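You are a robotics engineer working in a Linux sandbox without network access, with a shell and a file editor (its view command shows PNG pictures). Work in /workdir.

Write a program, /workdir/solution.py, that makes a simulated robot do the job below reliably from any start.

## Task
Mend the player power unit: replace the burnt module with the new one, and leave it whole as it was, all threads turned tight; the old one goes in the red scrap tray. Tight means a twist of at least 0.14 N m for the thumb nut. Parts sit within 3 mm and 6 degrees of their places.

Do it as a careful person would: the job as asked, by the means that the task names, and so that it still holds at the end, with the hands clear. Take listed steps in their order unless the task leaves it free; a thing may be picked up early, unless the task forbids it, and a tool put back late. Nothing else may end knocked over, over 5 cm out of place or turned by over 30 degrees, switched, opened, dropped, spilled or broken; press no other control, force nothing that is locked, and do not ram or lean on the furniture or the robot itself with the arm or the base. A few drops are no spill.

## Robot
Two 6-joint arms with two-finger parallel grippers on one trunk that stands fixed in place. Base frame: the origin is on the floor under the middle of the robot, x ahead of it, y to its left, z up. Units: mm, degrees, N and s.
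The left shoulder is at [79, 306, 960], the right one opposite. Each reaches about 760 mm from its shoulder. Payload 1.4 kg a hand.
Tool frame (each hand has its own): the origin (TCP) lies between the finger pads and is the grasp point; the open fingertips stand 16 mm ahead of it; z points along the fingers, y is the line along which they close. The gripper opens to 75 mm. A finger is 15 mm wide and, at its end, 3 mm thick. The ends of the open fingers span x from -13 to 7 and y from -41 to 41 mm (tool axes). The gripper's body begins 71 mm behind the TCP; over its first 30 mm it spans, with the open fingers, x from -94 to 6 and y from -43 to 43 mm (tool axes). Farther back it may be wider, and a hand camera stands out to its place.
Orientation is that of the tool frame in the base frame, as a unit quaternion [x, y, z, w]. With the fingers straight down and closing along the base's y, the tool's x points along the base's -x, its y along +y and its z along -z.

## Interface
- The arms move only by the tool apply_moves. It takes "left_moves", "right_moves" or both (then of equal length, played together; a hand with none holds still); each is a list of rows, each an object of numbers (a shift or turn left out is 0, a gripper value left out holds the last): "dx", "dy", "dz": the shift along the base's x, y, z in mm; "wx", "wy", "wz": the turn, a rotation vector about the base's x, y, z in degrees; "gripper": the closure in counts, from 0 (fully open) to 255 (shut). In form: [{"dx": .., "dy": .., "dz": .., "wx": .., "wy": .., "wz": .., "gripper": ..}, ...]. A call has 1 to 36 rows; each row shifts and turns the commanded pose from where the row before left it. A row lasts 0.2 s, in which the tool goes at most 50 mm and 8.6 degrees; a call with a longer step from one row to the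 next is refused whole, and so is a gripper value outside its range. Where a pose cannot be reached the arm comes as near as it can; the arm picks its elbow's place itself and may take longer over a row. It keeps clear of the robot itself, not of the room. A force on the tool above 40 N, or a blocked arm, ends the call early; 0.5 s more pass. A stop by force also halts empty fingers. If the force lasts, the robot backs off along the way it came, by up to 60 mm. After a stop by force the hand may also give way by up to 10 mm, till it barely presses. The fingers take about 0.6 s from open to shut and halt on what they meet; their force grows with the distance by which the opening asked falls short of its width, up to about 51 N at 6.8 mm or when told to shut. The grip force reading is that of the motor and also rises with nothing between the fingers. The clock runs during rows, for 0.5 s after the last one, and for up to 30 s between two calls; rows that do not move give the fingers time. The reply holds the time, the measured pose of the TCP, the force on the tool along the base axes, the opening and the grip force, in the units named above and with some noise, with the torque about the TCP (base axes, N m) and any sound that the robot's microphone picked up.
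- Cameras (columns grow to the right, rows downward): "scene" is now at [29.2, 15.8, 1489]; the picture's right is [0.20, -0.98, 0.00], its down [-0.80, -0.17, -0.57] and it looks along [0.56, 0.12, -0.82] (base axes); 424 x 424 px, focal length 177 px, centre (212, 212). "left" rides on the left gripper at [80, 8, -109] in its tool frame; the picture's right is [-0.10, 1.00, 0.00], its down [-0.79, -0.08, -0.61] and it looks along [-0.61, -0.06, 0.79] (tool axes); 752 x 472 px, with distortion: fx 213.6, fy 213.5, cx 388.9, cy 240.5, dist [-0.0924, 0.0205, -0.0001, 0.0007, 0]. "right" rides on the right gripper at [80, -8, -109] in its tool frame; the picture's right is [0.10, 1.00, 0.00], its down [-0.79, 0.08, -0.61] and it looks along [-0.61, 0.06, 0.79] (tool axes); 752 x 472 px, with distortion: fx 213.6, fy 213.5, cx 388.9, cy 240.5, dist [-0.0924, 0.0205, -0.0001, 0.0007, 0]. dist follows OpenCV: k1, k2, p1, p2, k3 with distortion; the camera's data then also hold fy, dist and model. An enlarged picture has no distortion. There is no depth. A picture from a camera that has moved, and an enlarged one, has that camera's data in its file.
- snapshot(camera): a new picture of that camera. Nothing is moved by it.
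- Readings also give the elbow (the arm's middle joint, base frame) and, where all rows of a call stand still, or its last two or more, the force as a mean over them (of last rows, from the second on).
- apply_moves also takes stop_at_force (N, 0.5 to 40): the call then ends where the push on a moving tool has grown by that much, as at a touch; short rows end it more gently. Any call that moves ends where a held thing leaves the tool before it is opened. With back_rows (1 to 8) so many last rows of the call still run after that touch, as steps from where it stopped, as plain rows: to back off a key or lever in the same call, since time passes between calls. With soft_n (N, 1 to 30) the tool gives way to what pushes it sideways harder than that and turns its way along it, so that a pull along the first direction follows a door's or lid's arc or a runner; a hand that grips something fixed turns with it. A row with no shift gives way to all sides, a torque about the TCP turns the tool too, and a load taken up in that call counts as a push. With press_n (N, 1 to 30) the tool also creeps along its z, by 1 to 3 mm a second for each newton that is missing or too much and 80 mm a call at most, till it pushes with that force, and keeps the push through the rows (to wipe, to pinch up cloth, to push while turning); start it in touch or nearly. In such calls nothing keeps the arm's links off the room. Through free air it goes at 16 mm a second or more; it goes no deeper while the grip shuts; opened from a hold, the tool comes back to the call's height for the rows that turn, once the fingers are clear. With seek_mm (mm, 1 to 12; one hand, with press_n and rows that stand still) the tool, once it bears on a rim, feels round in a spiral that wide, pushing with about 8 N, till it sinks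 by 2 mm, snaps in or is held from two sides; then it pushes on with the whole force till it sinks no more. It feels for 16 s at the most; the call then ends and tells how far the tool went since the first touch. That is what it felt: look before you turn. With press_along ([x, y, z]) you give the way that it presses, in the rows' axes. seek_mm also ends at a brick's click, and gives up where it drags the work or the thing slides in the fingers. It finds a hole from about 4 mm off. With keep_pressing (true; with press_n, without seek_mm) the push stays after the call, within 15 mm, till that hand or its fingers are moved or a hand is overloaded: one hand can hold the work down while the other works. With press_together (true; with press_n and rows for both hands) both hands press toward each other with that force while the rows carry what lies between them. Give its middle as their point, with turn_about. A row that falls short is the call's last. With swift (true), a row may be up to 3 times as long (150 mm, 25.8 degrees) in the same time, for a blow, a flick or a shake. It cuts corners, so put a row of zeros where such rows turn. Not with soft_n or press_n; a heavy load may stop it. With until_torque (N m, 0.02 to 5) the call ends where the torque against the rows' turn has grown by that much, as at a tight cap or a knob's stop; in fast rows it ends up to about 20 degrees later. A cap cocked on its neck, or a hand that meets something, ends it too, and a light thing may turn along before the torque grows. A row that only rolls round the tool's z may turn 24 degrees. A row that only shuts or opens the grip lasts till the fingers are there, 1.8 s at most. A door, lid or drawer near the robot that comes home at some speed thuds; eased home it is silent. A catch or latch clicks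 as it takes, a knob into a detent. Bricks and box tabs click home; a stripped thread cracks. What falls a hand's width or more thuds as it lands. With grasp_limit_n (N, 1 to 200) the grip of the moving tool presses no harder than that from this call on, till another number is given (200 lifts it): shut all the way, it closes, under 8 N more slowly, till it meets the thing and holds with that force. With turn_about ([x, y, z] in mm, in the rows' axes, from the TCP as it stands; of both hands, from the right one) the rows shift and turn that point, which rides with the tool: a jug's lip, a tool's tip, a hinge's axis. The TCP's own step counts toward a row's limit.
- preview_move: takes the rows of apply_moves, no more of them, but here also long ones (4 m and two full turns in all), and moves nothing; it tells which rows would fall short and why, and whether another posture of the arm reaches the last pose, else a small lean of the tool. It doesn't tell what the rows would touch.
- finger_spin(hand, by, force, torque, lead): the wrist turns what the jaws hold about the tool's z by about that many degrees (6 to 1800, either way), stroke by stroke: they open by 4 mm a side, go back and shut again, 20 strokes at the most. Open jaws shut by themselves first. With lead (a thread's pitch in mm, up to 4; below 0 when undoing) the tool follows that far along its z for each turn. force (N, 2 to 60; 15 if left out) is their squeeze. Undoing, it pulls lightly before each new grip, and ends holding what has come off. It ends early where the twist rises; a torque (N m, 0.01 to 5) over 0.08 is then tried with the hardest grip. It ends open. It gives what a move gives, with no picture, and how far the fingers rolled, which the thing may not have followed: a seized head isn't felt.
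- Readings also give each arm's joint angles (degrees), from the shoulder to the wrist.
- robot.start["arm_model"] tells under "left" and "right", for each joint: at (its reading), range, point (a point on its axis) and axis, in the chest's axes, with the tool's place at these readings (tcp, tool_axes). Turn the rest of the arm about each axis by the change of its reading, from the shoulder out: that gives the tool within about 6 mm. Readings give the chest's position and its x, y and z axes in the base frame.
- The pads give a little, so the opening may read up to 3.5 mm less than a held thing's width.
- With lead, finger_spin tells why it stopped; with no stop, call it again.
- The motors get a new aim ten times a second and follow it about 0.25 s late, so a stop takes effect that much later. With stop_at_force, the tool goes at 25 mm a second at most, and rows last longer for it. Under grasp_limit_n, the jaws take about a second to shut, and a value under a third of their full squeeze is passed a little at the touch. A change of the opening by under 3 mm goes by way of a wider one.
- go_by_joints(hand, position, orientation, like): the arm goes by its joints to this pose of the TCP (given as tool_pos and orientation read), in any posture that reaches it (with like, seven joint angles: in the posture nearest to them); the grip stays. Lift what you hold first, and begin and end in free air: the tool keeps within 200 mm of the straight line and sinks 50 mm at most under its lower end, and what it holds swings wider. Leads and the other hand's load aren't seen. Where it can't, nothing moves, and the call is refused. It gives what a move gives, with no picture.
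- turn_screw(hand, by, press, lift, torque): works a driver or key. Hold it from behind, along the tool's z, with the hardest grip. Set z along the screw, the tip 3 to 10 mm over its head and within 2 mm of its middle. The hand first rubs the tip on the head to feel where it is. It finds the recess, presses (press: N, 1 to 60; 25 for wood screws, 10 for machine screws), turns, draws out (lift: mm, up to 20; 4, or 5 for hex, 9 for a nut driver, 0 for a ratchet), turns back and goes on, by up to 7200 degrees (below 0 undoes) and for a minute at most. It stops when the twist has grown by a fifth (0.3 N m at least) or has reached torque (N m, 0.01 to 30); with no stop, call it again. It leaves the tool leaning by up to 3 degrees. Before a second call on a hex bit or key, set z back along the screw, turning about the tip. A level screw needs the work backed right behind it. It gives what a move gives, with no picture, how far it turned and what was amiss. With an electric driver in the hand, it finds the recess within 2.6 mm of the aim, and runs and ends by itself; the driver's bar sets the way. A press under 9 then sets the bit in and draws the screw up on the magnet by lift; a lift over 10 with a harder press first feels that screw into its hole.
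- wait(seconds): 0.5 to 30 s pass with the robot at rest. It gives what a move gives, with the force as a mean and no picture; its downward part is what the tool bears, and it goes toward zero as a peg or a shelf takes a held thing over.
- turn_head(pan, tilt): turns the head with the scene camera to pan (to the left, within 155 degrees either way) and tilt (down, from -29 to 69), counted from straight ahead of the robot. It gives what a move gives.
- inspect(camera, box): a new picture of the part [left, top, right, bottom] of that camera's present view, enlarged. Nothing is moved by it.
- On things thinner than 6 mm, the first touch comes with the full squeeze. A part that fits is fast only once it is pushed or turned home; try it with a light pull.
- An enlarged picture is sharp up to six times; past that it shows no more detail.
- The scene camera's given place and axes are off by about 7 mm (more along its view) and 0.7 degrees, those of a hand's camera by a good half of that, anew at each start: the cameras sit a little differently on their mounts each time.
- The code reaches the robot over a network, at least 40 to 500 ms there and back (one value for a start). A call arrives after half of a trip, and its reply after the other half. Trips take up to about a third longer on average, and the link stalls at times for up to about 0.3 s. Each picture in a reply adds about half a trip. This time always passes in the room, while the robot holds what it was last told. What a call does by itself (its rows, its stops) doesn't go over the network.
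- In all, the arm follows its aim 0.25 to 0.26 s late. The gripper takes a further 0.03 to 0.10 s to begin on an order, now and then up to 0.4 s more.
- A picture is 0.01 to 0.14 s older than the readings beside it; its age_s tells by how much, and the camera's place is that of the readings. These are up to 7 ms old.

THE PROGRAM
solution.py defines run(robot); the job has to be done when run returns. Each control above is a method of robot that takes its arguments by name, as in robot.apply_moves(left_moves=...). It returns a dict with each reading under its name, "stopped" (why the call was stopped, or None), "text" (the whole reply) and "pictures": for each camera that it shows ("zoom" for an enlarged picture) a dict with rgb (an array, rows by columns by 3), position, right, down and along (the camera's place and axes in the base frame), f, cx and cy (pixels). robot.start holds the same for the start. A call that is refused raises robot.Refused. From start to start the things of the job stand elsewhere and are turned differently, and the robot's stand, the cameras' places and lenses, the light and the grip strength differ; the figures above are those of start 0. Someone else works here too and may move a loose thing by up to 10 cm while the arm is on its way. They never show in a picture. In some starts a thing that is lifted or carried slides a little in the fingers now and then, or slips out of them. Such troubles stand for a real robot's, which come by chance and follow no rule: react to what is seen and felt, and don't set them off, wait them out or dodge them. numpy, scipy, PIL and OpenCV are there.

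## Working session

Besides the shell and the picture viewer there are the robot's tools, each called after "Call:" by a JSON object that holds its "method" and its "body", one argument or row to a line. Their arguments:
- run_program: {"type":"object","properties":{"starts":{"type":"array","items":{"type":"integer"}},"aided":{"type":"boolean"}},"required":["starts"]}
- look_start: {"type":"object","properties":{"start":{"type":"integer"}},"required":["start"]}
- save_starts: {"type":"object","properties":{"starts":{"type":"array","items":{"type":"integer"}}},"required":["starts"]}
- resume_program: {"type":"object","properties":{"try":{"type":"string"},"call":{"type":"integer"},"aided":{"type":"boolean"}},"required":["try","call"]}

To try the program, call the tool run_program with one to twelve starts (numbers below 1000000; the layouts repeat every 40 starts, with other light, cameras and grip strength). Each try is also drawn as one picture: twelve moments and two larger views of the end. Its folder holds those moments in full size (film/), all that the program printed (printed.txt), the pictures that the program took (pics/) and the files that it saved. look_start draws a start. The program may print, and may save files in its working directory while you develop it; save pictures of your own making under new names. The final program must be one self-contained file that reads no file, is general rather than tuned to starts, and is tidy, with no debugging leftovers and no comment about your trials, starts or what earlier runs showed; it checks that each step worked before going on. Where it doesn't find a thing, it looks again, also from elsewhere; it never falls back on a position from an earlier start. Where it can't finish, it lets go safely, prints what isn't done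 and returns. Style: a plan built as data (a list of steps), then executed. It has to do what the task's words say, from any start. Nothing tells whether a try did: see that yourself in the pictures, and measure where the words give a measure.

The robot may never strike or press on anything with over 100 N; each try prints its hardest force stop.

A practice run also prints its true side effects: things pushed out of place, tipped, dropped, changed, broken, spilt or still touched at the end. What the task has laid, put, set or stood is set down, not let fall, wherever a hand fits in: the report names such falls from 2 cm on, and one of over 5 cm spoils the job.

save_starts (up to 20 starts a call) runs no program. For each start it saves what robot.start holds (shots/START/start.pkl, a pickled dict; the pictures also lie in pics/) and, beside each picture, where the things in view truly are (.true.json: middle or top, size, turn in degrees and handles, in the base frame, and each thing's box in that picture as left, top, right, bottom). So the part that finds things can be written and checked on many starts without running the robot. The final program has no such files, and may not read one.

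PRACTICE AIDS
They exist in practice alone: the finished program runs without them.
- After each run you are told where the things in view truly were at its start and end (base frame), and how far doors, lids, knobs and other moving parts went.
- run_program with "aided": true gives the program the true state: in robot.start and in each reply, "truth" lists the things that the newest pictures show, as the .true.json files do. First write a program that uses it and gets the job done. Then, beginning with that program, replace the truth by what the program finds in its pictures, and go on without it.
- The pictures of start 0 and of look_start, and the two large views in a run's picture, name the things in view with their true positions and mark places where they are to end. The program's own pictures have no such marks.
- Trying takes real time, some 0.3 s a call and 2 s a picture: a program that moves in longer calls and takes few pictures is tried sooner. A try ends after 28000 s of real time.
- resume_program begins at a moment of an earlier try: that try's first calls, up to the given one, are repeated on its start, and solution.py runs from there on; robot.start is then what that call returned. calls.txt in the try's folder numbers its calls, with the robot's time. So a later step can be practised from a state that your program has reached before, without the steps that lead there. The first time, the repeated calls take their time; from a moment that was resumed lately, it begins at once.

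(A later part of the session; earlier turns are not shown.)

```bash
cd /workdir; cat src/40_world.py src/50_arm.py src/60_bench.py
```

```text
# ---------------------------------------------------------------- what is known about the robot and the bench

class World:
    """A Kalman filter over the robot's errors, the bench's height and the unit's place."""

    JOINTS = {"left": slice(0, 6), "right": slice(6, 12)}
    MOUNT = {"left": slice(12, 18), "right": slice(18, 24), "scene": slice(24, 30)}
    UNIT, BENCH = slice(30, 33), 33

    def __init__(self, start):
        self.state = np.zeros(34)
        self.state[self.BENCH] = BENCH_HEIGHT
        self.spread = np.diag(np.r_[[2.0] * 12, ([3.5] * 3 + [0.4] * 3) * 2, 5, 5, 8, [0.6] * 3, 30, 30, 10, 8] ** 2)
        self.links, self.mounts, self.last_joints = {}, {}, {}
        for hand in self.JOINTS:
            self.links[hand] = Linkage(start["arm_model"][hand], np.array(start["chest position"]))
            self.mounts[hand] = inv(read_pose(start, hand)) @ View(start["pictures"][hand], hand).given

    def bench(self, state=None):
        return flat(0, 0, (self.state if state is None else state)[self.BENCH])

    def unit(self, state=None):
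        state = self.state if state is None else state
        x, y, yaw = state[self.UNIT]
        return flat(x, y, state[self.BENCH], yaw)

    def tool(self, hand, joints, state=None):
        return self.links[hand].forward(joints + (self.state if state is None else state)[self.JOINTS[hand]])

    def joints_in(self, view):
        return self.links[view.camera].inverse(view.given @ inv(self.mounts[view.camera]))

    def camera(self, view, state=None):
        state = self.state if state is None else state
        place = view.given
        if view.camera != "scene":
            place = self.tool(view.camera, self.joints_in(view), state) @ self.mounts[view.camera]
        return place @ untwist(state[self.MOUNT[view.camera]])

    def loosen(self, part, sigmas):
        index = np.arange(len(self.state))[part]
        self.spread[index, index] += np.square(sigmas)

    def note_posture(self, view):
        """The joints' errors change a little with the posture."""
        if view.camera != "scene":
            joints = self.joints_in(view)
            change = np.abs(joints - self.last_joints.get(view.camera, joints))
            self.loosen(self.JOINTS[view.camera], 0.05 + 0.002 * change[3:].max() + 0.008 * change[:3].max())
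            self.last_joints[view.camera] = joints

    def sensitivity(self, function, state):
        """Twist of a pose, in its own frame, per unit of each state."""
        back = inv(function(state))
        return np.stack([twist(back @ function(state + 0.01 * e)) / 0.01 for e in np.eye(len(state))], 1)

    def expect(self, view, parent, local, slack):
        """A thing's pose in the camera's frame and its covariance; slack is along the parent's axes."""
        def seen(state):
            return inv(self.camera(view, state)) @ parent(state) @ local
        turn = np.kron(np.eye(2), local[:3, :3].T)
        own = turn @ np.diag(np.square(slack) + 1e-4) @ turn.T
        slope = self.sensitivity(seen, self.state)
        return seen, own, slope @ self.spread @ slope.T + own

    def search(self, view, shape, parent, local, slack, blockers=()):
        """blockers: solids with their poses in the room."""
        seen, _, spread = self.expect(view, parent, local, slack)
        back = inv(self.camera(view))
        return search_shape(view, shape, seen(self.state), spread, [(solid, back @ T) for solid, T in blockers])

    def learn(self, view, fit, parent, local, slack):
        """Take a fit in; gives the thing's pose in its parent's frame."""
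        seen, own, _ = self.expect(view, parent, local, slack)
        noise = own + np.linalg.inv(fit.information + 1e-6 * np.eye(6)) + np.diag([0.1] * 3 + [0.05] * 3) ** 2
        state = self.state
        for _ in range(3):
            slope = self.sensitivity(seen, state)
            gain = self.spread @ slope.T @ np.linalg.inv(slope @ self.spread @ slope.T + noise)
            state = self.state + gain @ (twist(inv(seen(state)) @ fit.pose) + slope @ (state - self.state))
        self.state = state
        self.spread = self.spread - gain @ slope @ self.spread
        self.spread = (self.spread + self.spread.T) / 2
        return inv(parent(state)) @ self.camera(view) @ fit.pose


def read_pose(readings, hand):
    return pose(readings[hand + "_tool_pos"], Rotation.from_quat(readings[hand + "_orientation"]).as_matrix())


# ---------------------------------------------------------------- one arm

def counts(opening):
    return int(np.clip(round(255 * (1 - opening / 75)), 0, 255))


def row_between(A, B):
    values = np.r_[B[:3, 3] - A[:3, 3], rotvec(B[:3, :3] @ A[:3, :3].T)]
    return dict(zip(("dx", "dy", "dz", "wx", "wy", "wz"), map(float, values)))


class Link:
    """The calls to the robot, with its latest readings and what it has heard."""

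    def __init__(self, robot):
        self.robot, self.readings, self.heard = robot, robot.start, ""

    def call(self, name, **arguments):
        try:
            reply = getattr(self.robot, name)(**arguments)
        except self.robot.Refused as refusal:
            raise Setback(f"{name} was refused: {refusal}") from refusal
        if "left_tool_pos" in reply:
            self.readings = reply
        self.heard += "".join(line for line in reply["text"].splitlines() if line.startswith("heard"))
        return reply

    def zoom(self, camera, pixels):
        """An enlarged picture that takes in these pixels of the camera's plain view."""
        size = np.array(self.robot.start["pictures"][camera]["rgb"].shape[1::-1])
        low, high = np.clip(pixels.min(0), 0, size), np.clip(pixels.max(0), 0, size)
        extent = size * np.clip(((high - low) / size).max(), 1 / 6, 1)
        corner = np.clip((low + high - extent) / 2, 0, size - extent)
        reply = self.call("inspect", camera=camera, box=[int(round(v)) for v in (*corner, *(corner + extent))])
        return View(reply["pictures"]["zoom"], camera)


JOINT_SLACK = np.array([0.12, 0.28, 0.24, 0.22, 0.16, 0.15])    # degrees by which friction holds a joint back
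SLACK_RATE = np.array([2, 6, 2, 2, 2, 3])                       # how fast that is taken up as the joint turns


class Arm:
    """Moves are given as true poses; the filter turns them into poses as the motors read them."""

    def __init__(self, link, world, name):
        self.link, self.world, self.name, self.linkage = link, world, name, world.links[name]
        self.slack, self.lead = np.zeros((2, 6))        # how far the aim is ahead: for friction, and to push

    def reading(self, key):
        return np.array(self.link.readings[f"{self.name}_{key}"], float)

    def joints(self):
        return self.linkage.inverse(read_pose(self.link.readings, self.name))

    def tool(self):
        return self.world.tool(self.name, self.joints())

    def opening(self):
        return float(self.reading("opening"))

    def joints_for(self, T):
        return self.linkage.inverse(T) - self.world.state[World.JOINTS[self.name]]

    def margin(self, T):
        return self.linkage.margin(self.joints_for(T))

    def heading(self, point):
        """The direction in which the arm points to reach this point."""
        x, y = np.asarray(point)[:2] - self.linkage.base[:2]
        return np.degrees(np.arctan2(y, x))

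    def body(self, T, opening):
        """Balls (x, y, z, radius) that stand for the hand and the forearm at a tool pose."""
        hand = hand_points(round(opening))
        elbow, wrist, knuckle = self.linkage.joints_at(self.linkage.inverse(T))
        links = np.r_[np.linspace(elbow, wrist, 8), [knuckle]]
        return np.r_[np.c_[apply(T, hand[:, :3]), hand[:, 3]], np.c_[links, np.full(len(links), 38)]]

    def follow(self, path, down=None, opening=None, **options):
        """A row for each item of the path: a pose to pass, or an opening that the fingers go to.

        With down the tool is in touch, and the aim ends so far ahead that it pushes down with that force.
        """
        q = self.joints()
        aim, rows, lead = self.linkage.forward(q + self.slack + self.lead), [], self.lead
        start, slack = q, self.slack / 2
        for count, item in enumerate(path, 1):
            if np.isscalar(item):
                rows.append({"gripper": counts(item)})
                continue
            before, q = q, self.joints_for(item)
            self.slack = slack = np.clip(slack + SLACK_RATE * (q - before), -JOINT_SLACK, JOINT_SLACK)
            self.lead = lead + (self.linkage.give(q, -UP * (down or 0)) - lead) * count / len(path)
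            last, aim = aim, self.linkage.forward(q + self.slack + self.lead)
            rows.append(row_between(last, aim))
        if opening is not None:
            rows[0]["gripper"] = counts(opening)
        for first in range(0, len(rows), 36):
            self.call("apply_moves", **{self.name + "_moves": rows[first:first + 36]}, **options)
        if down is not None:
            self.lead = self.lead + q - self.joints()
        elif np.abs(q - start).max() < 3:
            self.slack = np.clip(self.slack + 0.7 * (q - self.joints()), -1.3 * JOINT_SLACK, 1.3 * JOINT_SLACK)

    def call(self, name, **arguments):
        """A call that moves this arm; an early stop is a setback."""
        reply = self.link.call(name, **arguments)
        if reply["stopped"]:
            self.slack, self.lead = np.zeros((2, 6))
            raise Setback(f"the {self.name} arm {reply['stopped']}")
        return reply

    def grip(self, opening):
        self.follow([opening])
        return self.opening()

    def line(self, T, step=12.0, rows=1, **options):
        start = self.tool()
        length, angle = apart(start, T)
        count = max(rows, int(length / step) + 1, int(angle / 5) + 1)
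        self.follow([blend(start, T, (i + 1) / count) for i in range(count)], **options)

    def shift(self, dx=0.0, dy=0.0, dz=0.0, **options):
        self.line(shifted(self.tool(), dx, dy, dz), **options)

    def push(self, down, **options):
        """Push straight down with this force; below zero, pull up."""
        self.line(self.tool(), rows=3, down=down, **options)

    def settle(self, T, tolerance=1.2):
        """Go there, with small moves after it till the readings agree."""
        self.line(T, rows=2)
        for _ in range(3 if tolerance > 1 else 6):
            miss = T[:3, 3] - self.tool()[:3, 3]
            if norm(miss[:2]) < tolerance and abs(miss[2]) < 1.5 * tolerance:
                break
            self.line(blend(self.tool(), T, 0.85))

    def sink(self, depth):
        """Aim lower by depth; gives how far the tool is then kept above its aim."""
        goal = shifted(self.world.tool(self.name, self.joints() + self.lead), dz=-depth)
        self.line(goal, step=4, down=0)
        return self.tool()[2, 3] - goal[2, 3]

    def sweep(self, A, B, step=50.0, turn=18.0):
        """Poses on a way that keeps within reach: the knuckle goes round the base, the wrist by its joints."""
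        ends = []
        for T in (A, B):
            q = self.linkage.inverse(T)
            knuckle = self.linkage.joints_at(q)[2] - self.linkage.base
            ends.append(np.r_[q[0], np.hypot(*knuckle[:2]), knuckle[2], q[1:4].sum(), q[4:]])
        change = np.abs(ends[1] - ends[0])
        length = norm([np.radians(change[0]) * max(ends[0][1], ends[1][1]), change[1], change[2]])
        count = int(np.ceil(max(length / step, (change[0] + change[3:].sum()) / turn, 1)))
        poses = []
        for share in np.r_[(np.arange(count) + 0.5) / count, 1]:
            heading, radius, z, pitch, yaw, roll = ends[0] + share * (ends[1] - ends[0])
            R = rot(z=heading) @ rot(y=pitch) @ rot(x=yaw) @ rot(z=roll)
            poses.append(pose(self.linkage.base + rot(z=heading) @ (radius, 0, z) + R @ self.linkage.hand, R))
        return poses

    def raised(self, T, level, inward=0.0):
        """The pose at another height, drawn toward the base by inward and as much more as the reach needs."""
        outward = rot(z=self.heading(T[:3, 3]))[:, 0]
        poses = [shifted(T, *(-outward[:2] * back), level - T[2, 3]) for back in np.arange(inward, inward + 200, 8)]
        return next((P for P in poses if self.margin(P) > 1.5), poses[0])

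    def look(self, points):
        """An enlarged picture that takes in these points of the room."""
        lens = self.link.robot.start["pictures"][self.name]
        seen = apply(inv(self.tool() @ self.world.mounts[self.name]), points)
        rays = seen[:, :2] / np.maximum(seen[:, 2:], 20)
        square = np.minimum((rays ** 2).sum(1, keepdims=True), 4)
        rays *= 1 + lens["dist"][0] * square + lens["dist"][1] * square ** 2
        view = self.link.zoom(self.name, rays * lens["f"] + (lens["cx"], lens["cy"]))
        self.world.note_posture(view)
        return view


# ---------------------------------------------------------------- the things' places, and the looks that keep them true

SEATED = (0.7, 0.7, 0.5, 1, 1, 1.5)     # how far a thing may be from its believed place: mm and degrees
LYING = (4, 4, 1.5, 2, 2, 6)
REPORTED = (8, 8, 4, 3, 3, 6)            # as another camera saw it
HELD = (2, 0.5, 2, 2, 5, 2)
GOOD_FIT = 0.6
FARTHEST = 760.0                        # nothing beyond this x can be reached
FREE_DEPTH = 240.0                      # of the strip along the bench's edge on which things may be put


def around(T, points, margin):
    """The points at a pose, each with a cube round it."""
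    return (apply(T, points)[:, None] + margin * np.array(list(product((-1, 1), repeat=3)))).reshape(-1, 3)


class Workbench:
    """A thing is on the "unit", on the "bench" or in a hand ("left", "right"); its place is in that frame."""

    def __init__(self, link):
        self.link, self.world = link, World(link.readings)
        self.arms = {name: Arm(link, self.world, name) for name in ("left", "right")}
        self.things = make_things()
        self.top = Solid.prism(rectangle(100, 1400, -1000, 1200), -200, -1)
        self.edge, self.leaflet, self.unit_found = 200.0, None, False

    def frame(self, thing):
        """The pose of what the thing is on, as a function of the filter's state."""
        if thing.on in self.arms:
            hand, joints = thing.on, self.arms[thing.on].joints()
            return lambda state=None: self.world.tool(hand, joints, state)
        return self.world.unit if thing.on == "unit" else self.world.bench

    def pose(self, thing):
        return self.frame(thing)() @ thing.place

    def put(self, thing, on, T=None):
        """Note what the thing is on now."""
        T = self.pose(thing) if T is None else T
        thing.on = on
        thing.place = inv(self.frame(thing)()) @ T

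    def forget(self, thing):
        thing.last_known, thing.on = self.pose(thing)[:3, 3], None

    def off_seat(self, thing):
        """How far the thing is from its seat, along the unit's axes."""
        return (inv(self.world.unit()) @ self.pose(thing))[:3, 3] - thing.seat.place[:3, 3]

    def on_seat(self, thing, height):
        """Whether it is taken to lie level on its mate, less than this far up."""
        *aside, up = self.off_seat(thing)
        return norm(aside) < 3 and -3 < up < height and tilt_of(self.pose(thing)) < 4

    def held_by(self, arm):
        return next((thing for thing in self.things.values() if thing.on == arm.name), None)

    def unit_parts(self):
        return [thing for thing in self.things.values() if thing.on == "unit"]

    def solids(self, *without):
        """All that stands on the bench or is held, as solids with their poses."""
        solids = [(solid, self.pose(thing)) for thing in self.things.values() for solid in thing.solids
                  if thing.on and thing not in without and (self.unit_found or thing.on != "unit")]
        if self.leaflet is not None:
            solids.append((leaflet_solid(), self.world.bench() @ self.leaflet))
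        return solids

    def blockers(self, *without):
        return self.solids(*without) + [(solid, arm.tool()) for arm in self.arms.values()
                                        for solid in finger_solids(arm.opening())]

    def see_fingers(self, arm):
        """Learn how the hand's camera sits on the gripper."""
        view = arm.look(around(arm.tool(), [(4, -30, 0), (4, 30, 0)], 20))

        def tool(state):
            return self.world.tool(arm.name, self.world.joints_in(view), state)
        fit = self.world.search(view, fingers_shape(arm.opening()), tool, np.eye(4), np.zeros(6))
        if fit.score < GOOD_FIT:
            raise Setback(f"the {arm.name} fingers are not made out")
        self.world.learn(view, fit, tool, np.eye(4), np.zeros(6))

    def see_unit(self, arm):
        """Place the unit and the hand against each other, by the cover or else by the open case."""
        world, cover, case = self.world, self.things["cover"], self.things["case"]
        outer, slack = (cover, (0.5, 0.5, 0.2, 0.2, 0.2, 0.4)) if cover.on == "unit" else (case, np.zeros(6))
        shape, local = outer.shape, outer.seat.place
        for doubt in ((0.5, 0.5, 0.3), (6, 6, 4), (30, 30, 12)):
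            world.loosen(World.UNIT, doubt)
            view = arm.look(around(world.unit() @ local, shape.edges[::9, 0], 2 * doubt[0]))
            fit = world.search(view, shape, world.unit, local, slack, self.blockers(outer, case))
            if merit(fit) > GOOD_FIT:
                world.learn(view, fit, world.unit, local, slack)
                return
        self.unit_found = False
        raise Setback("the power unit does not show where it stood")

    def see(self, arm, thing, slack=None):
        """Whether the thing shows near its believed place, which is then put right."""
        if slack is None:
            slack = {"unit": SEATED, "bench": LYING if thing.seen_by == arm.name else REPORTED}.get(thing.on, HELD)
        view, frame = arm.look(around(self.pose(thing), thing.corners, 6 + 2 * slack[0])), self.frame(thing)
        places = [thing.place]
        if thing.round and thing.on != "unit":      # its outline is the same either way up
            places.append(thing.place @ turned(np.eye(4), rot(x=180), NUT_DISC))
        fit, place = max(((self.world.search(view, thing.shape, frame, place, slack, self.blockers(thing)), place)
                          for place in places), key=lambda pair: merit(pair[0]))
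        if merit(fit) < GOOD_FIT:
            return False
        thing.place, thing.seen_by = self.world.learn(view, fit, frame, place, slack), arm.name
        return True

    def support(self, eye, spot, thing):
        """Heights over the bench of what a thing that shows at this spot may lie on."""
        hits = [solid.crossing(apply(inv(T), eye), apply(inv(T), [spot]), 0)[0] for solid, T in self.solids(thing)]
        return {0, round((1 - min(hits + [1])) * (eye[2] - spot[2]))}

    def pick_out(self, view, thing, near=None, rises=None):
        """The pose of the thing, wherever it lies in this view, or None."""
        camera, height = self.world.camera(view), self.world.bench()[2, 3]
        bench_map, eye = BenchMap(view, camera, height), camera[:3, 3]
        spots = [spot for spot in bench_map.spots(thing.mark) if spot[0] < FARTHEST]
        spots.sort(key=lambda spot: spot[0] if near is None else norm(spot[:2] - near[:2]))
        blockers = [(solid, inv(camera) @ T) for solid, T in self.blockers(thing)]
        twins = [self.pose(other)[:3, 3] for other in self.things.values()
                 if other is not thing and other.on and (other.size == thing.size).all()]
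        found = []
        for spot in spots[:8]:
            for rise in rises or self.support(eye, spot, thing):
                fit = recognise(view, camera, bench_map, thing, spot, rise, blockers)
                T = camera @ fit.pose
                if merit(fit) > GOOD_FIT and all(norm(T[:3, 3] - twin) > 12 for twin in twins):
                    found.append((merit(fit) - 0.003 * abs(lowest(thing, T) - height - rise), T, height + rise))
        if not found:
            return None
        _, T, level = max(found, key=lambda entry: entry[0])
        lying = levelled(thing, T)
        if lying is None:
            return T
        ray = apply(lying, thing.middle) - eye
        return shifted(lying, *(ray * (level - lowest(thing, lying)) / ray[2]))

    def scene_views(self):
        """Pictures of the head camera: closer ones of the bench's left and right, then one of all of it."""
        plain = View(self.link.call("snapshot", camera="scene")["pictures"]["scene"], "scene")
        to_camera = inv(plain.given) @ self.world.bench()
        return [self.link.zoom("scene", plain.project(apply(to_camera, np.c_[rectangle(280, 720, *span), np.zeros(4)])))
                for span in ((-20, 520), (-380, 160), (-480, 720))]

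    def find_unit(self, views):
        """Place the unit by the head camera's pictures: by the cover, or roughly by the colour of the bare board."""
        world, cover = self.world, self.things["cover"]
        for view in views:
            if cover.on == "unit":
                T = self.pick_out(view, cover, rises=[cover.seat.place[2, 3]])
            else:
                spots = BenchMap(view, world.camera(view), world.bench()[2, 3] + 10).spots(self.things["case"].mark)
                T = flat(*min(spots, key=lambda spot: spot[0]), yaw_of(world.unit())) if spots else None
            if T is not None:
                world.state[World.UNIT] = *T[:2, 3], yaw_of(T) % 180 - 180
                world.loosen(World.UNIT, (10, 10, 4))
                if cover.on == "unit":
                    fit = world.search(view, cover.shape, world.unit, cover.seat.place, SEATED)
                    world.learn(view, fit, world.unit, cover.seat.place, SEATED)
                self.unit_found = True
                return
        raise Setback("the power unit is not in sight")

    def find_fixtures(self, view):
        """The bench's edge and the leaflet."""
        x, y, z = self.world.unit()[:3, 3]
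        bench_map = BenchMap(view, self.world.camera(view), z)
        self.edge = bench_map.front_edge(x - 40, y - 100, y + 250)
        corner = bench_map.paper_corner(self.edge, y - 120)
        self.leaflet = None if corner is None else flat(*corner, 0)

    def find(self, thing, views, near=None):
        """Whether one of these pictures shows the thing; it is then taken to lie there."""
        for view in views:
            T = self.pick_out(view, thing, near)
            if T is not None:
                self.put(thing, "bench", T)
                thing.seen_by = view.camera
                return True
        return False
```

```bash
cd /workdir; cat src/70_planner.py src/80_hands.py
```

```text
# ---------------------------------------------------------------- choosing ways, grips and places

class Obstacles:
    """Convex solids with their poses, and balls (x, y, z, radius)."""

    def __init__(self, solids, balls=((0, 0, -1e3, 0),)):
        most = max(len(solid.planes) for solid, _ in solids)
        self.planes = np.stack([np.resize(solid.planes @ inv(T), (most, 4)) for solid, T in solids])
        self.balls = np.array(balls, float)

    def clearance(self, body):
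        to_solids = (self.planes[..., :3] @ body[:, :3].T + self.planes[..., 3:]).max(1).min(0)
        to_balls = (distance.cdist(self.balls[:, :3], body[:, :3]) - self.balls[:, 3:]).min(0)
        return (np.minimum(to_solids, to_balls) - body[:, 3]).min()


def outline_at(thing, T):
    return np.c_[apply(T, thing.outline), np.zeros(len(thing.outline))]


def lying_at(thing, x, y, z, R):
    """The pose with this turn whose middle is over x, y and whose lowest corner is at z."""
    middle = R @ thing.middle
    return pose((x - middle[0], y - middle[1], z - lowest(thing, pose(R=R))), R)


def lean_of(T):
    """How far the fingers lean ahead, about the line along which they close."""
    return np.degrees(np.arctan2(-T[2, 0], -T[2, 2]))


def hand_yaw(T):
    return np.degrees(np.arctan2(-T[0, 1], T[1, 1]))


def holding_pose(arm, unit):
    """Closed fingertips on the transformer, the hand low and on its side, out of the other's way."""
    point = apply(unit, TRANSFORMER)
    return downward(*point, arm.heading(point), 62) @ flat(0, 0, -16, -90)


def stances(thing, T):
    """The poses that are the same as T to a round thing and have its x axis level."""
    if not thing.round:
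        return [T]
    turns = range(0, 180, 30) if abs(T[2, 2]) > 0.95 else [np.degrees(np.arctan2(-T[2, 0], T[2, 1]))]
    return [T @ flat(0, 0, 0, turn) for turn in turns]


def pinch_point(thing, T):
    """Where to take a thing that lies in any way: near its top, but a nut by its widest."""
    if thing.round:
        point = apply(T, NUT_DISC)
        return point + UP * max(0, NUT_DISC[2] + lowest(thing, T) - point[2])
    return apply(T, thing.middle) + UP * (thing.size[np.abs(T[2, :3]).argmax()] / 2 - thing.grip.depth)


def both_ways(*values):
    return [0] + [value * side for value in values for side in (1, -1)]


DETOURS = ((0, 0), (50, 0), (0, 60), (50, 60), (0, 120), (100, 120))    # toward the base, and to the left
Grasp = namedtuple("Grasp", "arm grip width held")      # grip: tool in the thing's frame; held: thing in the tool's


class Planner:
    ROOM = 22.0                         # kept round the hand on its way
    SPARE = 14.0                        # by which the fingers open wider than a thing
    HOVER = 32.0

    def __init__(self, bench):
        self.bench, self.world = bench, bench.world

    def obstacles(self, arm, *without):
        other = next(other for other in self.bench.arms.values() if other is not arm)
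        solids = self.bench.solids(self.bench.held_by(arm), *without) + [(self.bench.top, self.world.bench())]
        return Obstacles(solids, other.body(other.tool(), other.opening()))

    def route(self, arm, goal, opening):
        """Poses on the lowest way to the goal that leaves room, or else on the one that leaves most."""
        start, held, obstacles = arm.tool(), self.bench.held_by(arm), self.obstacles(arm)

        def room(T):
            body = arm.body(T, opening)
            return obstacles.clearance(np.r_[body, outline_at(held, T @ held.place)] if held else body)
        ends = [(T[:3, 3], room(T)) for T in (start, goal)]

        def lack(A, B):
            """By how much the room on a leg falls short; near the ends less is asked."""
            poses = arm.sweep(A, B, step=14, turn=9)
            if min(map(arm.margin, poses)) < min(0, arm.margin(start)) - 2:
                return np.inf
            rooms = np.array([room(T) for T in poses])
            wanted = [min(self.ROOM, *(gap + 0.2 * norm(T[:3, 3] - at) - 3 for at, gap in ends)) for T in poses]
            return max(0, max(wanted - rooms)) if rooms.min() > min(0, ends[0][1]) - 3 else np.inf

        def gates(T, level):
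            poses = [arm.raised(shifted(T, dy=aside), level, inward) for inward, aside in DETOURS]
            return sorted(((lack(T, gate), gate) for gate in poses), key=lambda option: option[0])[:4]

        def ways():
            for rise in (0, 20, 45, 80, 130):
                level = max(start[2, 3], goal[2, 3]) + rise
                for (first, A), (last, B) in product(gates(start, level), gates(goal, level)):
                    if max(first, last) < best[0]:
                        yield max(first, lack(A, B), last), [start, A, B, goal]
        best = np.inf, None
        for way in ways():
            best = min(best, way, key=lambda option: option[0])
            if best[0] < 1:
                break
        if best[1] is None:
            raise Setback(f"no clear way for the {arm.name} arm")
        legs = [(A, B) for A, B in zip(best[1], best[1][1:]) if max(apart(A, B)) > 0.5]
        return [T for A, B in legs for T in arm.sweep(A, B) + [B]][:-1] or [goal]

    def fits(self, arm, T, opening, obstacles, room=1.5):
        """Whether the hand can stand at this pose and come to it from above."""
        return arm.margin(T) > 3 and all(obstacles.clearance(arm.body(shifted(T, dz=dz), opening)) > room
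                                         for dz in (0, 12, self.HOVER))

    def viewpoint(self, arm, point):
        """A pose from which the hand's camera looks down on this point."""
        obstacles, heading = self.obstacles(arm), arm.heading(point)
        options = product(range(0, 200, 25), (0, 10, 20, 30), both_ways(30, 60), (110, 150, 200))
        for back, lean, turn, height in sorted(options, key=lambda o: o[0] + 2 * o[1] + abs(o[2]) + o[3]):
            T = downward(*(point + rot(z=heading) @ (-back, 0, height)), heading + turn, lean)
            if self.fits(arm, T, 50, obstacles, self.ROOM):
                return T
        raise Setback(f"the {arm.name} hand cannot get a view of the place")

    def usual_grasp(self, arm, thing, T, obstacles, room=1.5):
        """The grip with which the thing is fitted, if the hand can take it so at this pose."""
        if tilt_of(T) > 10:
            return None
        as_before, *others = (thing.grip_pose(turn) for turn in thing.turns)
        others.sort(key=lambda grip: abs(wrap(hand_yaw(T @ grip) - arm.heading(T[:3, 3]))))
        for grip in (as_before, *others):
            if self.fits(arm, T @ grip, thing.grip.width + self.SPARE, obstacles, room):
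                return Grasp(arm, grip, thing.grip.width, inv(grip))
        return None

    def grasps(self, thing, rest):
        """Grips from which the thing can be set down as rest says, the plainest first."""
        T, options = self.bench.pose(thing), []
        point = pinch_point(thing, T)
        for stance, axis, side in product(stances(thing, T), (1, 0), (1, -1)):
            across = side * stance[:3, axis]
            if abs(across[2]) > 0.6 or abs(rest[2, axis]) > 0.5 or thing.size[axis] > 66:
                continue
            ahead = np.cross(across, UP) / norm(np.cross(across, UP))
            square = pose(point, np.c_[-ahead, across, np.cross(-ahead, across)])
            for lean in range(-30, 46, 5):
                true = square @ pose(R=rot(y=-lean)) @ PINCH
                then = lean_of(pose(R=rest) @ inv(stance) @ true)
                strain = max(then - 40, -25 - then, 0)
                for skew, tilt, lift in product(both_ways(10, 20), both_ways(6, 12), (0, 2, 4)) if strain <= 25 else ():
                    cost = abs(lean - 12) + 3 * strain + 1.2 * abs(skew) + 1.6 * abs(tilt) + 6 * lift + 4 * (axis == 0)
                    options.append((cost, stance, true, rot(z=skew) @ rot(*(tilt * ahead)), lift, thing.size[axis]))
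        obstacles = {arm: self.obstacles(arm, thing) for arm in self.bench.arms.values()}
        options.sort(key=lambda option: option[0])
        for room, (_, stance, true, R, lift, width) in product((1.5, -1), options):
            tool = shifted(turned(true, R, point), dz=lift)
            for arm in obstacles:
                if self.fits(arm, tool, min(width + self.SPARE, 75), obstacles[arm], room):
                    yield Grasp(arm, inv(T) @ tool, width, inv(shifted(true, dz=lift)) @ stance)

    def free_cells(self, near):
        """Points of the strip along the bench's edge, the nearest first."""
        right = -150 if self.bench.leaflet is None else self.bench.leaflet[1, 3] + 60
        cells = np.mgrid[self.bench.edge + 30:self.bench.edge + FREE_DEPTH:18, right:640:18].reshape(2, -1).T
        return cells[np.argsort(np.linalg.norm(cells - near, axis=1))]

    def spots(self, arm, thing, rest, cells, level=0.0, room=16.0):
        """Ways to set the held thing down, as its pose at rest and the tool's; from a small slant it rights itself."""
        held, width = thing.place, thing.width
        obstacles, others = self.obstacles(arm, thing), Obstacles(self.bench.solids(thing))
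        z, edge = self.world.bench()[2, 3] + level, self.bench.edge
        plain = pose(R=rest) @ inv(held)
        tips = [tip for tip in both_ways(10, 20) if -33 < lean_of(plain) + tip < 50 and abs(plain[2, 1]) < 0.35]
        cells = [(x, y) for x, y in cells if others.clearance(np.array([(x, y, z + 8, 0)])) > 6]
        for tip, (x, y) in product(tips, cells):
            for turn in both_ways(20, 40, 60, 80, 100):
                R = rot(z=arm.heading((x, y)) + turn - hand_yaw(plain))
                tool = lying_at(thing, x, y, z, R @ rot(*(-tip * plain[:3, 1])) @ rest) @ inv(held)
                if arm.margin(tool) < 4:
                    continue
                T = lying_at(thing, x, y, z, R @ rest)
                outline = outline_at(thing, shifted(T, dz=level and room))
                inside = level or edge + 18 < outline[:, 0].min() and outline[:, 0].max() < edge + FREE_DEPTH + 10
                if inside and others.clearance(outline) >= room - 0.1 and self.fits(arm, tool, width + self.SPARE, obstacles):
                    yield T, tool

    def parking(self, arm, thing, taker, near):
        """The tool's pose that stands the thing where the taker's usual grip can get it, or None."""
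        obstacles = Obstacles(self.bench.solids(thing) + [(self.bench.top, self.world.bench())])
        cells = [cell for cell in self.free_cells(near) if norm(cell - taker.linkage.base[:2]) < 540]
        return next((tool for room in (24, 12) for T, tool in self.spots(arm, thing, np.eye(3), cells, room=room)
                     if all(self.usual_grasp(taker, thing, T @ flat(dx, 0, 0, yaw), obstacles, 2.5)
                            for dx, yaw in ((0, 0), (5, 8), (-5, -8)))), None)

    def halfway(self, arm, thing, taker):
        """The tool's pose that lays the thing as near to the taker as it can, upright or else on its side, or None."""
        cells = self.free_cells(taker.linkage.base[:2] + (380, 0))
        return next((tool for rest in FACES for _, tool in self.spots(arm, thing, rest, cells)), None)

    def tray_spot(self, arm, thing):
        """The tool's pose that lays the held thing on the tray's floor, or None."""
        tray = self.bench.pose(self.bench.things["tray"])
        cells = apply(tray, sorted(product(both_ways(8, 16), both_ways(8, 16), [0]), key=norm))[:, :2]
        return next((tool for rest in FACES for _, tool in self.spots(arm, thing, rest, cells, TRAY_FLOOR, 6)), None)

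    def slide(self, goal):
        """Poses through which the closed unit can be slid to the goal without touching anything, or None."""
        start, cover, arm = self.world.unit(), self.bench.things["cover"], self.bench.arms["left"]
        parts = self.bench.unit_parts()
        others, obstacles = Obstacles(self.bench.solids(*parts)), self.obstacles(arm, *parts)

        def room(T):
            return others.clearance(outline_at(cover, T))
        wanted = min(14, room(start) - 2, max(room(goal) - 2, 0))
        for via in (blend(start, goal, 0.5), pose(goal[:3, 3], start[:3, :3]), pose(start[:3, 3], goal[:3, :3]),
                    shifted(start, dy=50), shifted(goal, dy=50), shifted(blend(start, goal, 0.5), dy=90)):
            way = [blend(A, B, share) for A, B in ((start, via), (via, goal)) for share in np.linspace(0, 1, 9)]
            if all(room(T) > wanted and apply(T, cover.corners)[:, 0].min() > self.bench.edge - 25
                   and self.fits(arm, T @ cover.seat.place @ self.knob_grip(start, goal), 44, obstacles) for T in way):
                return [via, goal]
        return None

    def way_home(self, home):
        """A way for the unit to where it stood, or as near to it as there is room."""
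        offsets = sorted(product(both_ways(12, 24), repeat=2), key=norm)
        way = next(filter(None, (self.slide(shifted(home, *offset)) for offset in offsets)), None)
        if way is None:
            raise Setback("there is no clear way back for the power unit")
        return way

    def knob_grip(self, *units):
        """The grip on the cover's knob with the least lean that reaches the unit at all these poses."""
        cover, arm = self.bench.things["cover"], self.bench.arms["left"]
        grips = [cover.grip_pose(lean=lean) for lean in (15, 20, 25, 30, 35)]
        return next((grip for grip in grips if all(arm.margin(T @ cover.seat.place @ grip) > 6 for T in units)), grips[-1])

    def working_place(self):
        """A way for the unit to a place where the left hand stands upright over both nuts and the right can hold it."""
        unit, (left, right), things = self.world.unit(), self.bench.arms.values(), self.bench.things
        others = Obstacles(self.bench.solids(*self.bench.unit_parts()))
        x = np.clip(min(unit[0, 3], 440), self.bench.edge + 65, None)
        options = sorted(product(both_ways(15, 30), both_ways(15, 30, 45, 60, 80, 100), both_ways(10, 20)),
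                         key=lambda change: norm(change * np.array([1.5, 1, 2])))
        for room, (dx, dy, turn) in product((30, 14, 4), options):
            T = flat(x + dx, 225 + dy, unit[2, 3], turn - 95)
            nuts = [apply(T, (stud, 0, 70)) for stud in STUDS]
            if (self.bench.edge + 55 < T[0, 3] < self.bench.edge + FREE_DEPTH - 50
                    and all(left.margin(downward(*nut, left.heading(nut) + yaw)) > 3 for nut in nuts for yaw in (-100, 0, 100))
                    and right.margin(holding_pose(right, T)) > 3 and others.clearance(outline_at(things["cover"], T)) > room
                    and others.clearance(right.body(holding_pose(right, T), 0)) > 6):
                way = self.slide(T)
                if way:
                    return way
        raise Setback("there is no room to work on the power unit")


# ---------------------------------------------------------------- handling things

REST = {"left": downward(240, 430, 985, 35, 10), "right": downward(200, -350, 985, -12, 10)}
SQUEEZE = 7.0                           # the fingers are told to shut this much tighter than a thing is wide
GIVE = 4.5                              # on a thing, they do not read more than this under its width
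ASIDE = {"cover": (20, 330), "clamp": (70, 160), "heat sink": (70, 210)}    # where parts wait, from the unit


class Hands:
    """Looking for things, taking them and setting them down."""

    def __init__(self, robot):
        self.link = Link(robot)
        self.bench = Workbench(self.link)
        self.planner, self.world, self.things = Planner(self.bench), self.bench.world, self.bench.things
        self.left, self.right = self.bench.arms.values()
        self.holding = False            # the right hand holds the unit down

    def travel(self, arm, goal, opening=None):
        way = self.planner.route(arm, goal, arm.opening() if opening is None else opening)
        arm.follow(way, opening=opening, swift=True)

    def stand_back(self, arm):
        if arm is self.right and self.holding:
            self.holding = False
            arm.push(0)
            arm.shift(dz=50)
        if apart(arm.tool(), REST[arm.name])[0] > 30:
            self.travel(arm, REST[arm.name])

    def overview(self):
        """The head camera's pictures, with both arms out of its way."""
        for arm in (self.right, self.left):
            self.stand_back(arm)
        return self.bench.scene_views()

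    def other(self, arm):
        return self.right if arm is self.left else self.left

    def look_from_above(self, arm, point):
        """A wide picture of the bench round a point."""
        if abs(point[1]) < 200 or arm is self.right:
            self.stand_back(self.other(arm))
        self.travel(arm, self.planner.viewpoint(arm, point), None if self.bench.held_by(arm) else 50)
        return arm.look(apply(pose(point), np.c_[circle(0, 0, 140), np.zeros(20)]))

    def nearer(self, point):
        return min(self.left, self.right, key=lambda arm: norm(point[:2] - arm.linkage.base[:2]))

    def search(self, thing, arm=None):
        """Find a loose thing from close by: where it last was, where the head camera sees it, then all along the bench."""
        bench = self.bench
        last = bench.pose(thing)[:3, 3] if thing.on else thing.last_known

        def shows_at(point):
            viewer = arm or self.nearer(point)
            point = np.r_[point[:2], self.world.bench()[2, 3]]
            if not bench.find(thing, [self.look_from_above(viewer, point)], point):
                return False
            if apart(bench.pose(thing), pose(point))[0] > 70:
                self.look_from_above(viewer, bench.pose(thing)[:3, 3])
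            view = viewer.look(around(bench.pose(thing), thing.corners, 30))
            found = bench.find(thing, [view], bench.pose(thing)[:3, 3]) and bench.see(viewer, thing)
            if found and thing.seat and bench.on_seat(thing, thing.seat.entry):
                bench.put(thing, "unit")
                raise Setback(f"the {thing.name} lies on its seat")
            return found

        if last is not None and shows_at(last):
            return
        if bench.find(thing, self.overview(), last) and shows_at(bench.pose(thing)[:3, 3]):
            return
        arm = None
        if not any(shows_at(np.array([bench.edge + depth, y, 0])) for depth in (190, 90) for y in range(-200, 560, 150)):
            raise Setback(f"the {thing.name} is not to be found")

    def lose(self, thing, why):
        self.bench.forget(thing)
        raise Setback(f"the {thing.name} {why}")

    def close_in(self, arm, thing, grip, width):
        """Bring the open fingers round a thing, looking on the way down."""
        bench = self.bench

        def aim(height):
            return shifted(bench.pose(thing) @ grip, dz=height)
        planned = aim(0)
        self.travel(arm, aim(Planner.HOVER), min(width + Planner.SPARE, 75))
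        for height in (12, 0):
            if thing.on == "unit":
                bench.see_unit(arm)
            elif not bench.see(arm, thing) and height > 10:
                self.lose(thing, "does not show where it lay")
            if np.greater(apart(planned, aim(0)), (18, 14)).any():
                raise Setback(f"the {thing.name} is not where it was taken to be")
            arm.settle(aim(height), 2 if height > 10 else 1.2)

    def shut_on(self, arm, thing, width):
        if not width - GIVE < arm.grip(width - SQUEEZE) < width + 2.5:
            raise Setback(f"the fingers closed to {arm.opening():.1f} mm on the {thing.name}, which is {width:.0f} wide")

    def in_hand(self, arm, thing):
        """Whether the thing shows in the fingers; a setback if they have closed on nothing."""
        if arm.opening() < thing.width - GIVE:
            self.lose(thing, "has slipped out of the fingers")
        return self.bench.see(arm, thing) or self.bench.see(arm, thing, np.multiply(HELD, 3))

    def pick(self, thing, grasp):
        arm, grip, width, held = grasp
        self.close_in(arm, thing, grip, width)
        self.shut_on(arm, thing, width)
        start = arm.tool()
        held = pose((inv(start) @ self.bench.pose(thing) @ grip)[:3, 3] * (1, 0, 1)) @ held
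        arm.shift(dz=16 + 3 * thing.weight)
        if arm.tool()[2, 3] < start[2, 3] + 4:
            arm.shift(dz=-14)
            self.lose(thing, "does not come up")
        thing.on, thing.place, thing.width = arm.name, held, width
        self.in_hand(arm, thing)

    def set_down(self, arm, thing, tool):
        """Lower the held thing till it is borne, and let go."""
        self.travel(arm, shifted(tool, dz=18))
        before = thing.place
        if self.in_hand(arm, thing):
            if np.greater(apart(before, thing.place), (6, 10)).any():
                raise Setback(f"the {thing.name} has moved in the fingers")
            arm.line(shifted(tool @ before @ inv(thing.place), dz=5))
        if not any(arm.sink(7) > 3 for _ in range(6)):
            raise Setback(f"nothing bears the {thing.name}")
        arm.push(0.5)
        self.let_go(arm, thing, "bench")

    def let_go(self, arm, thing, on):
        self.bench.put(thing, on)
        arm.grip(min(thing.width + Planner.SPARE, 75))
        arm.shift(dz=Planner.HOVER + 4)

    def lay_down(self, arm, thing, tool):
        """Set the held thing down, if a spot was found for it, and look how it lies."""
        if tool is None:
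            raise Setback(f"there is no free spot for the {thing.name}")
        self.set_down(arm, thing, tool)
        if not self.bench.see(arm, thing):
            self.search(thing, arm)

    def hand_over(self, arm, thing, taker):
        """Lay the held thing where the taker gets a better grip on it."""
        offset = ASIDE.get(thing.name, (-10, 160)) if arm is taker is self.left else (0, -170)
        tool = self.planner.parking(arm, thing, taker, self.world.unit()[:2, 3] + offset)
        self.lay_down(arm, thing, self.planner.halfway(arm, thing, taker) if tool is None else tool)

    def pick_up(self, thing, taker):
        """Take a thing from the bench: by the taker's usual grip if it can, else by any that brings it nearer to that."""
        if thing.on is None or thing.seen_by not in self.bench.arms:
            self.search(thing)
        T = self.bench.pose(thing)
        self.stand_back(self.other(taker))
        grasp = self.planner.usual_grasp(taker, thing, T, self.planner.obstacles(taker, thing))
        if grasp is None:
            self.stand_back(taker)
            grasp = next((grasp for rest in FACES for grasp in self.planner.grasps(thing, rest)), None)
        if grasp is None:
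            raise Setback(f"neither hand can get at the {thing.name}")
        self.pick(thing, grasp)

    def fetch(self, thing, taker):
        """Get a thing into the taker's usual grip, by way of the bench as often as it takes."""
        for _ in range(8):
            arm = self.bench.arms.get(thing.on)
            if arm is None:
                self.pick_up(thing, taker)
            elif arm is taker and self.in_hand(arm, thing) and any(
                    np.less(apart(thing.grip_pose(turn) @ thing.place, np.eye(4)), (7, 17)).all() for turn in thing.turns):
                return
            else:
                self.hand_over(arm, thing, taker)
        raise Setback(f"the {thing.name} does not come into a good grip")

    def hold_unit(self):
        """The right hand's closed fingertips hold the open unit down by its transformer."""
        arm = self.right
        if self.holding:
            return

        def aim(height):
            return shifted(holding_pose(arm, self.world.unit()), dz=height)
        self.travel(arm, arm.raised(aim(0), aim(95)[2, 3], 40), 40)
        self.bench.see_fingers(arm)
        self.bench.see_unit(arm)
        self.travel(arm, aim(40), 1)
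        self.bench.see_unit(arm)
        arm.settle(aim(8), 2)
        self.holding = True
        arm.sink(14)
        for force in (2, 5):
            arm.push(force)
            if np.greater(np.abs((inv(self.world.unit()) @ (arm.tool() - aim(2.5)))[:3, 3]), (10, 13, 4)).any():
                raise Setback("the right hand does not bear on the transformer")

    def withdraw(self, arm):
        """Ease off, let go of all that is not carried, and come up into free air."""
        thing = self.bench.held_by(arm)
        if thing and arm.opening() < thing.width - GIVE:
            self.bench.forget(thing)
        if arm.lead.any():
            arm.push(0)
        if arm is self.right:
            self.holding = False
        if arm.reading("gripper_force") > 5 and arm.opening() > 3 and not self.bench.held_by(arm):
            arm.grip(min(arm.opening() + Planner.SPARE, 75))
        T = arm.tool()
        if T[2, 3] < self.world.bench()[2, 3] + 100:
            arm.line(arm.raised(T, T[2, 3] + 35))
```

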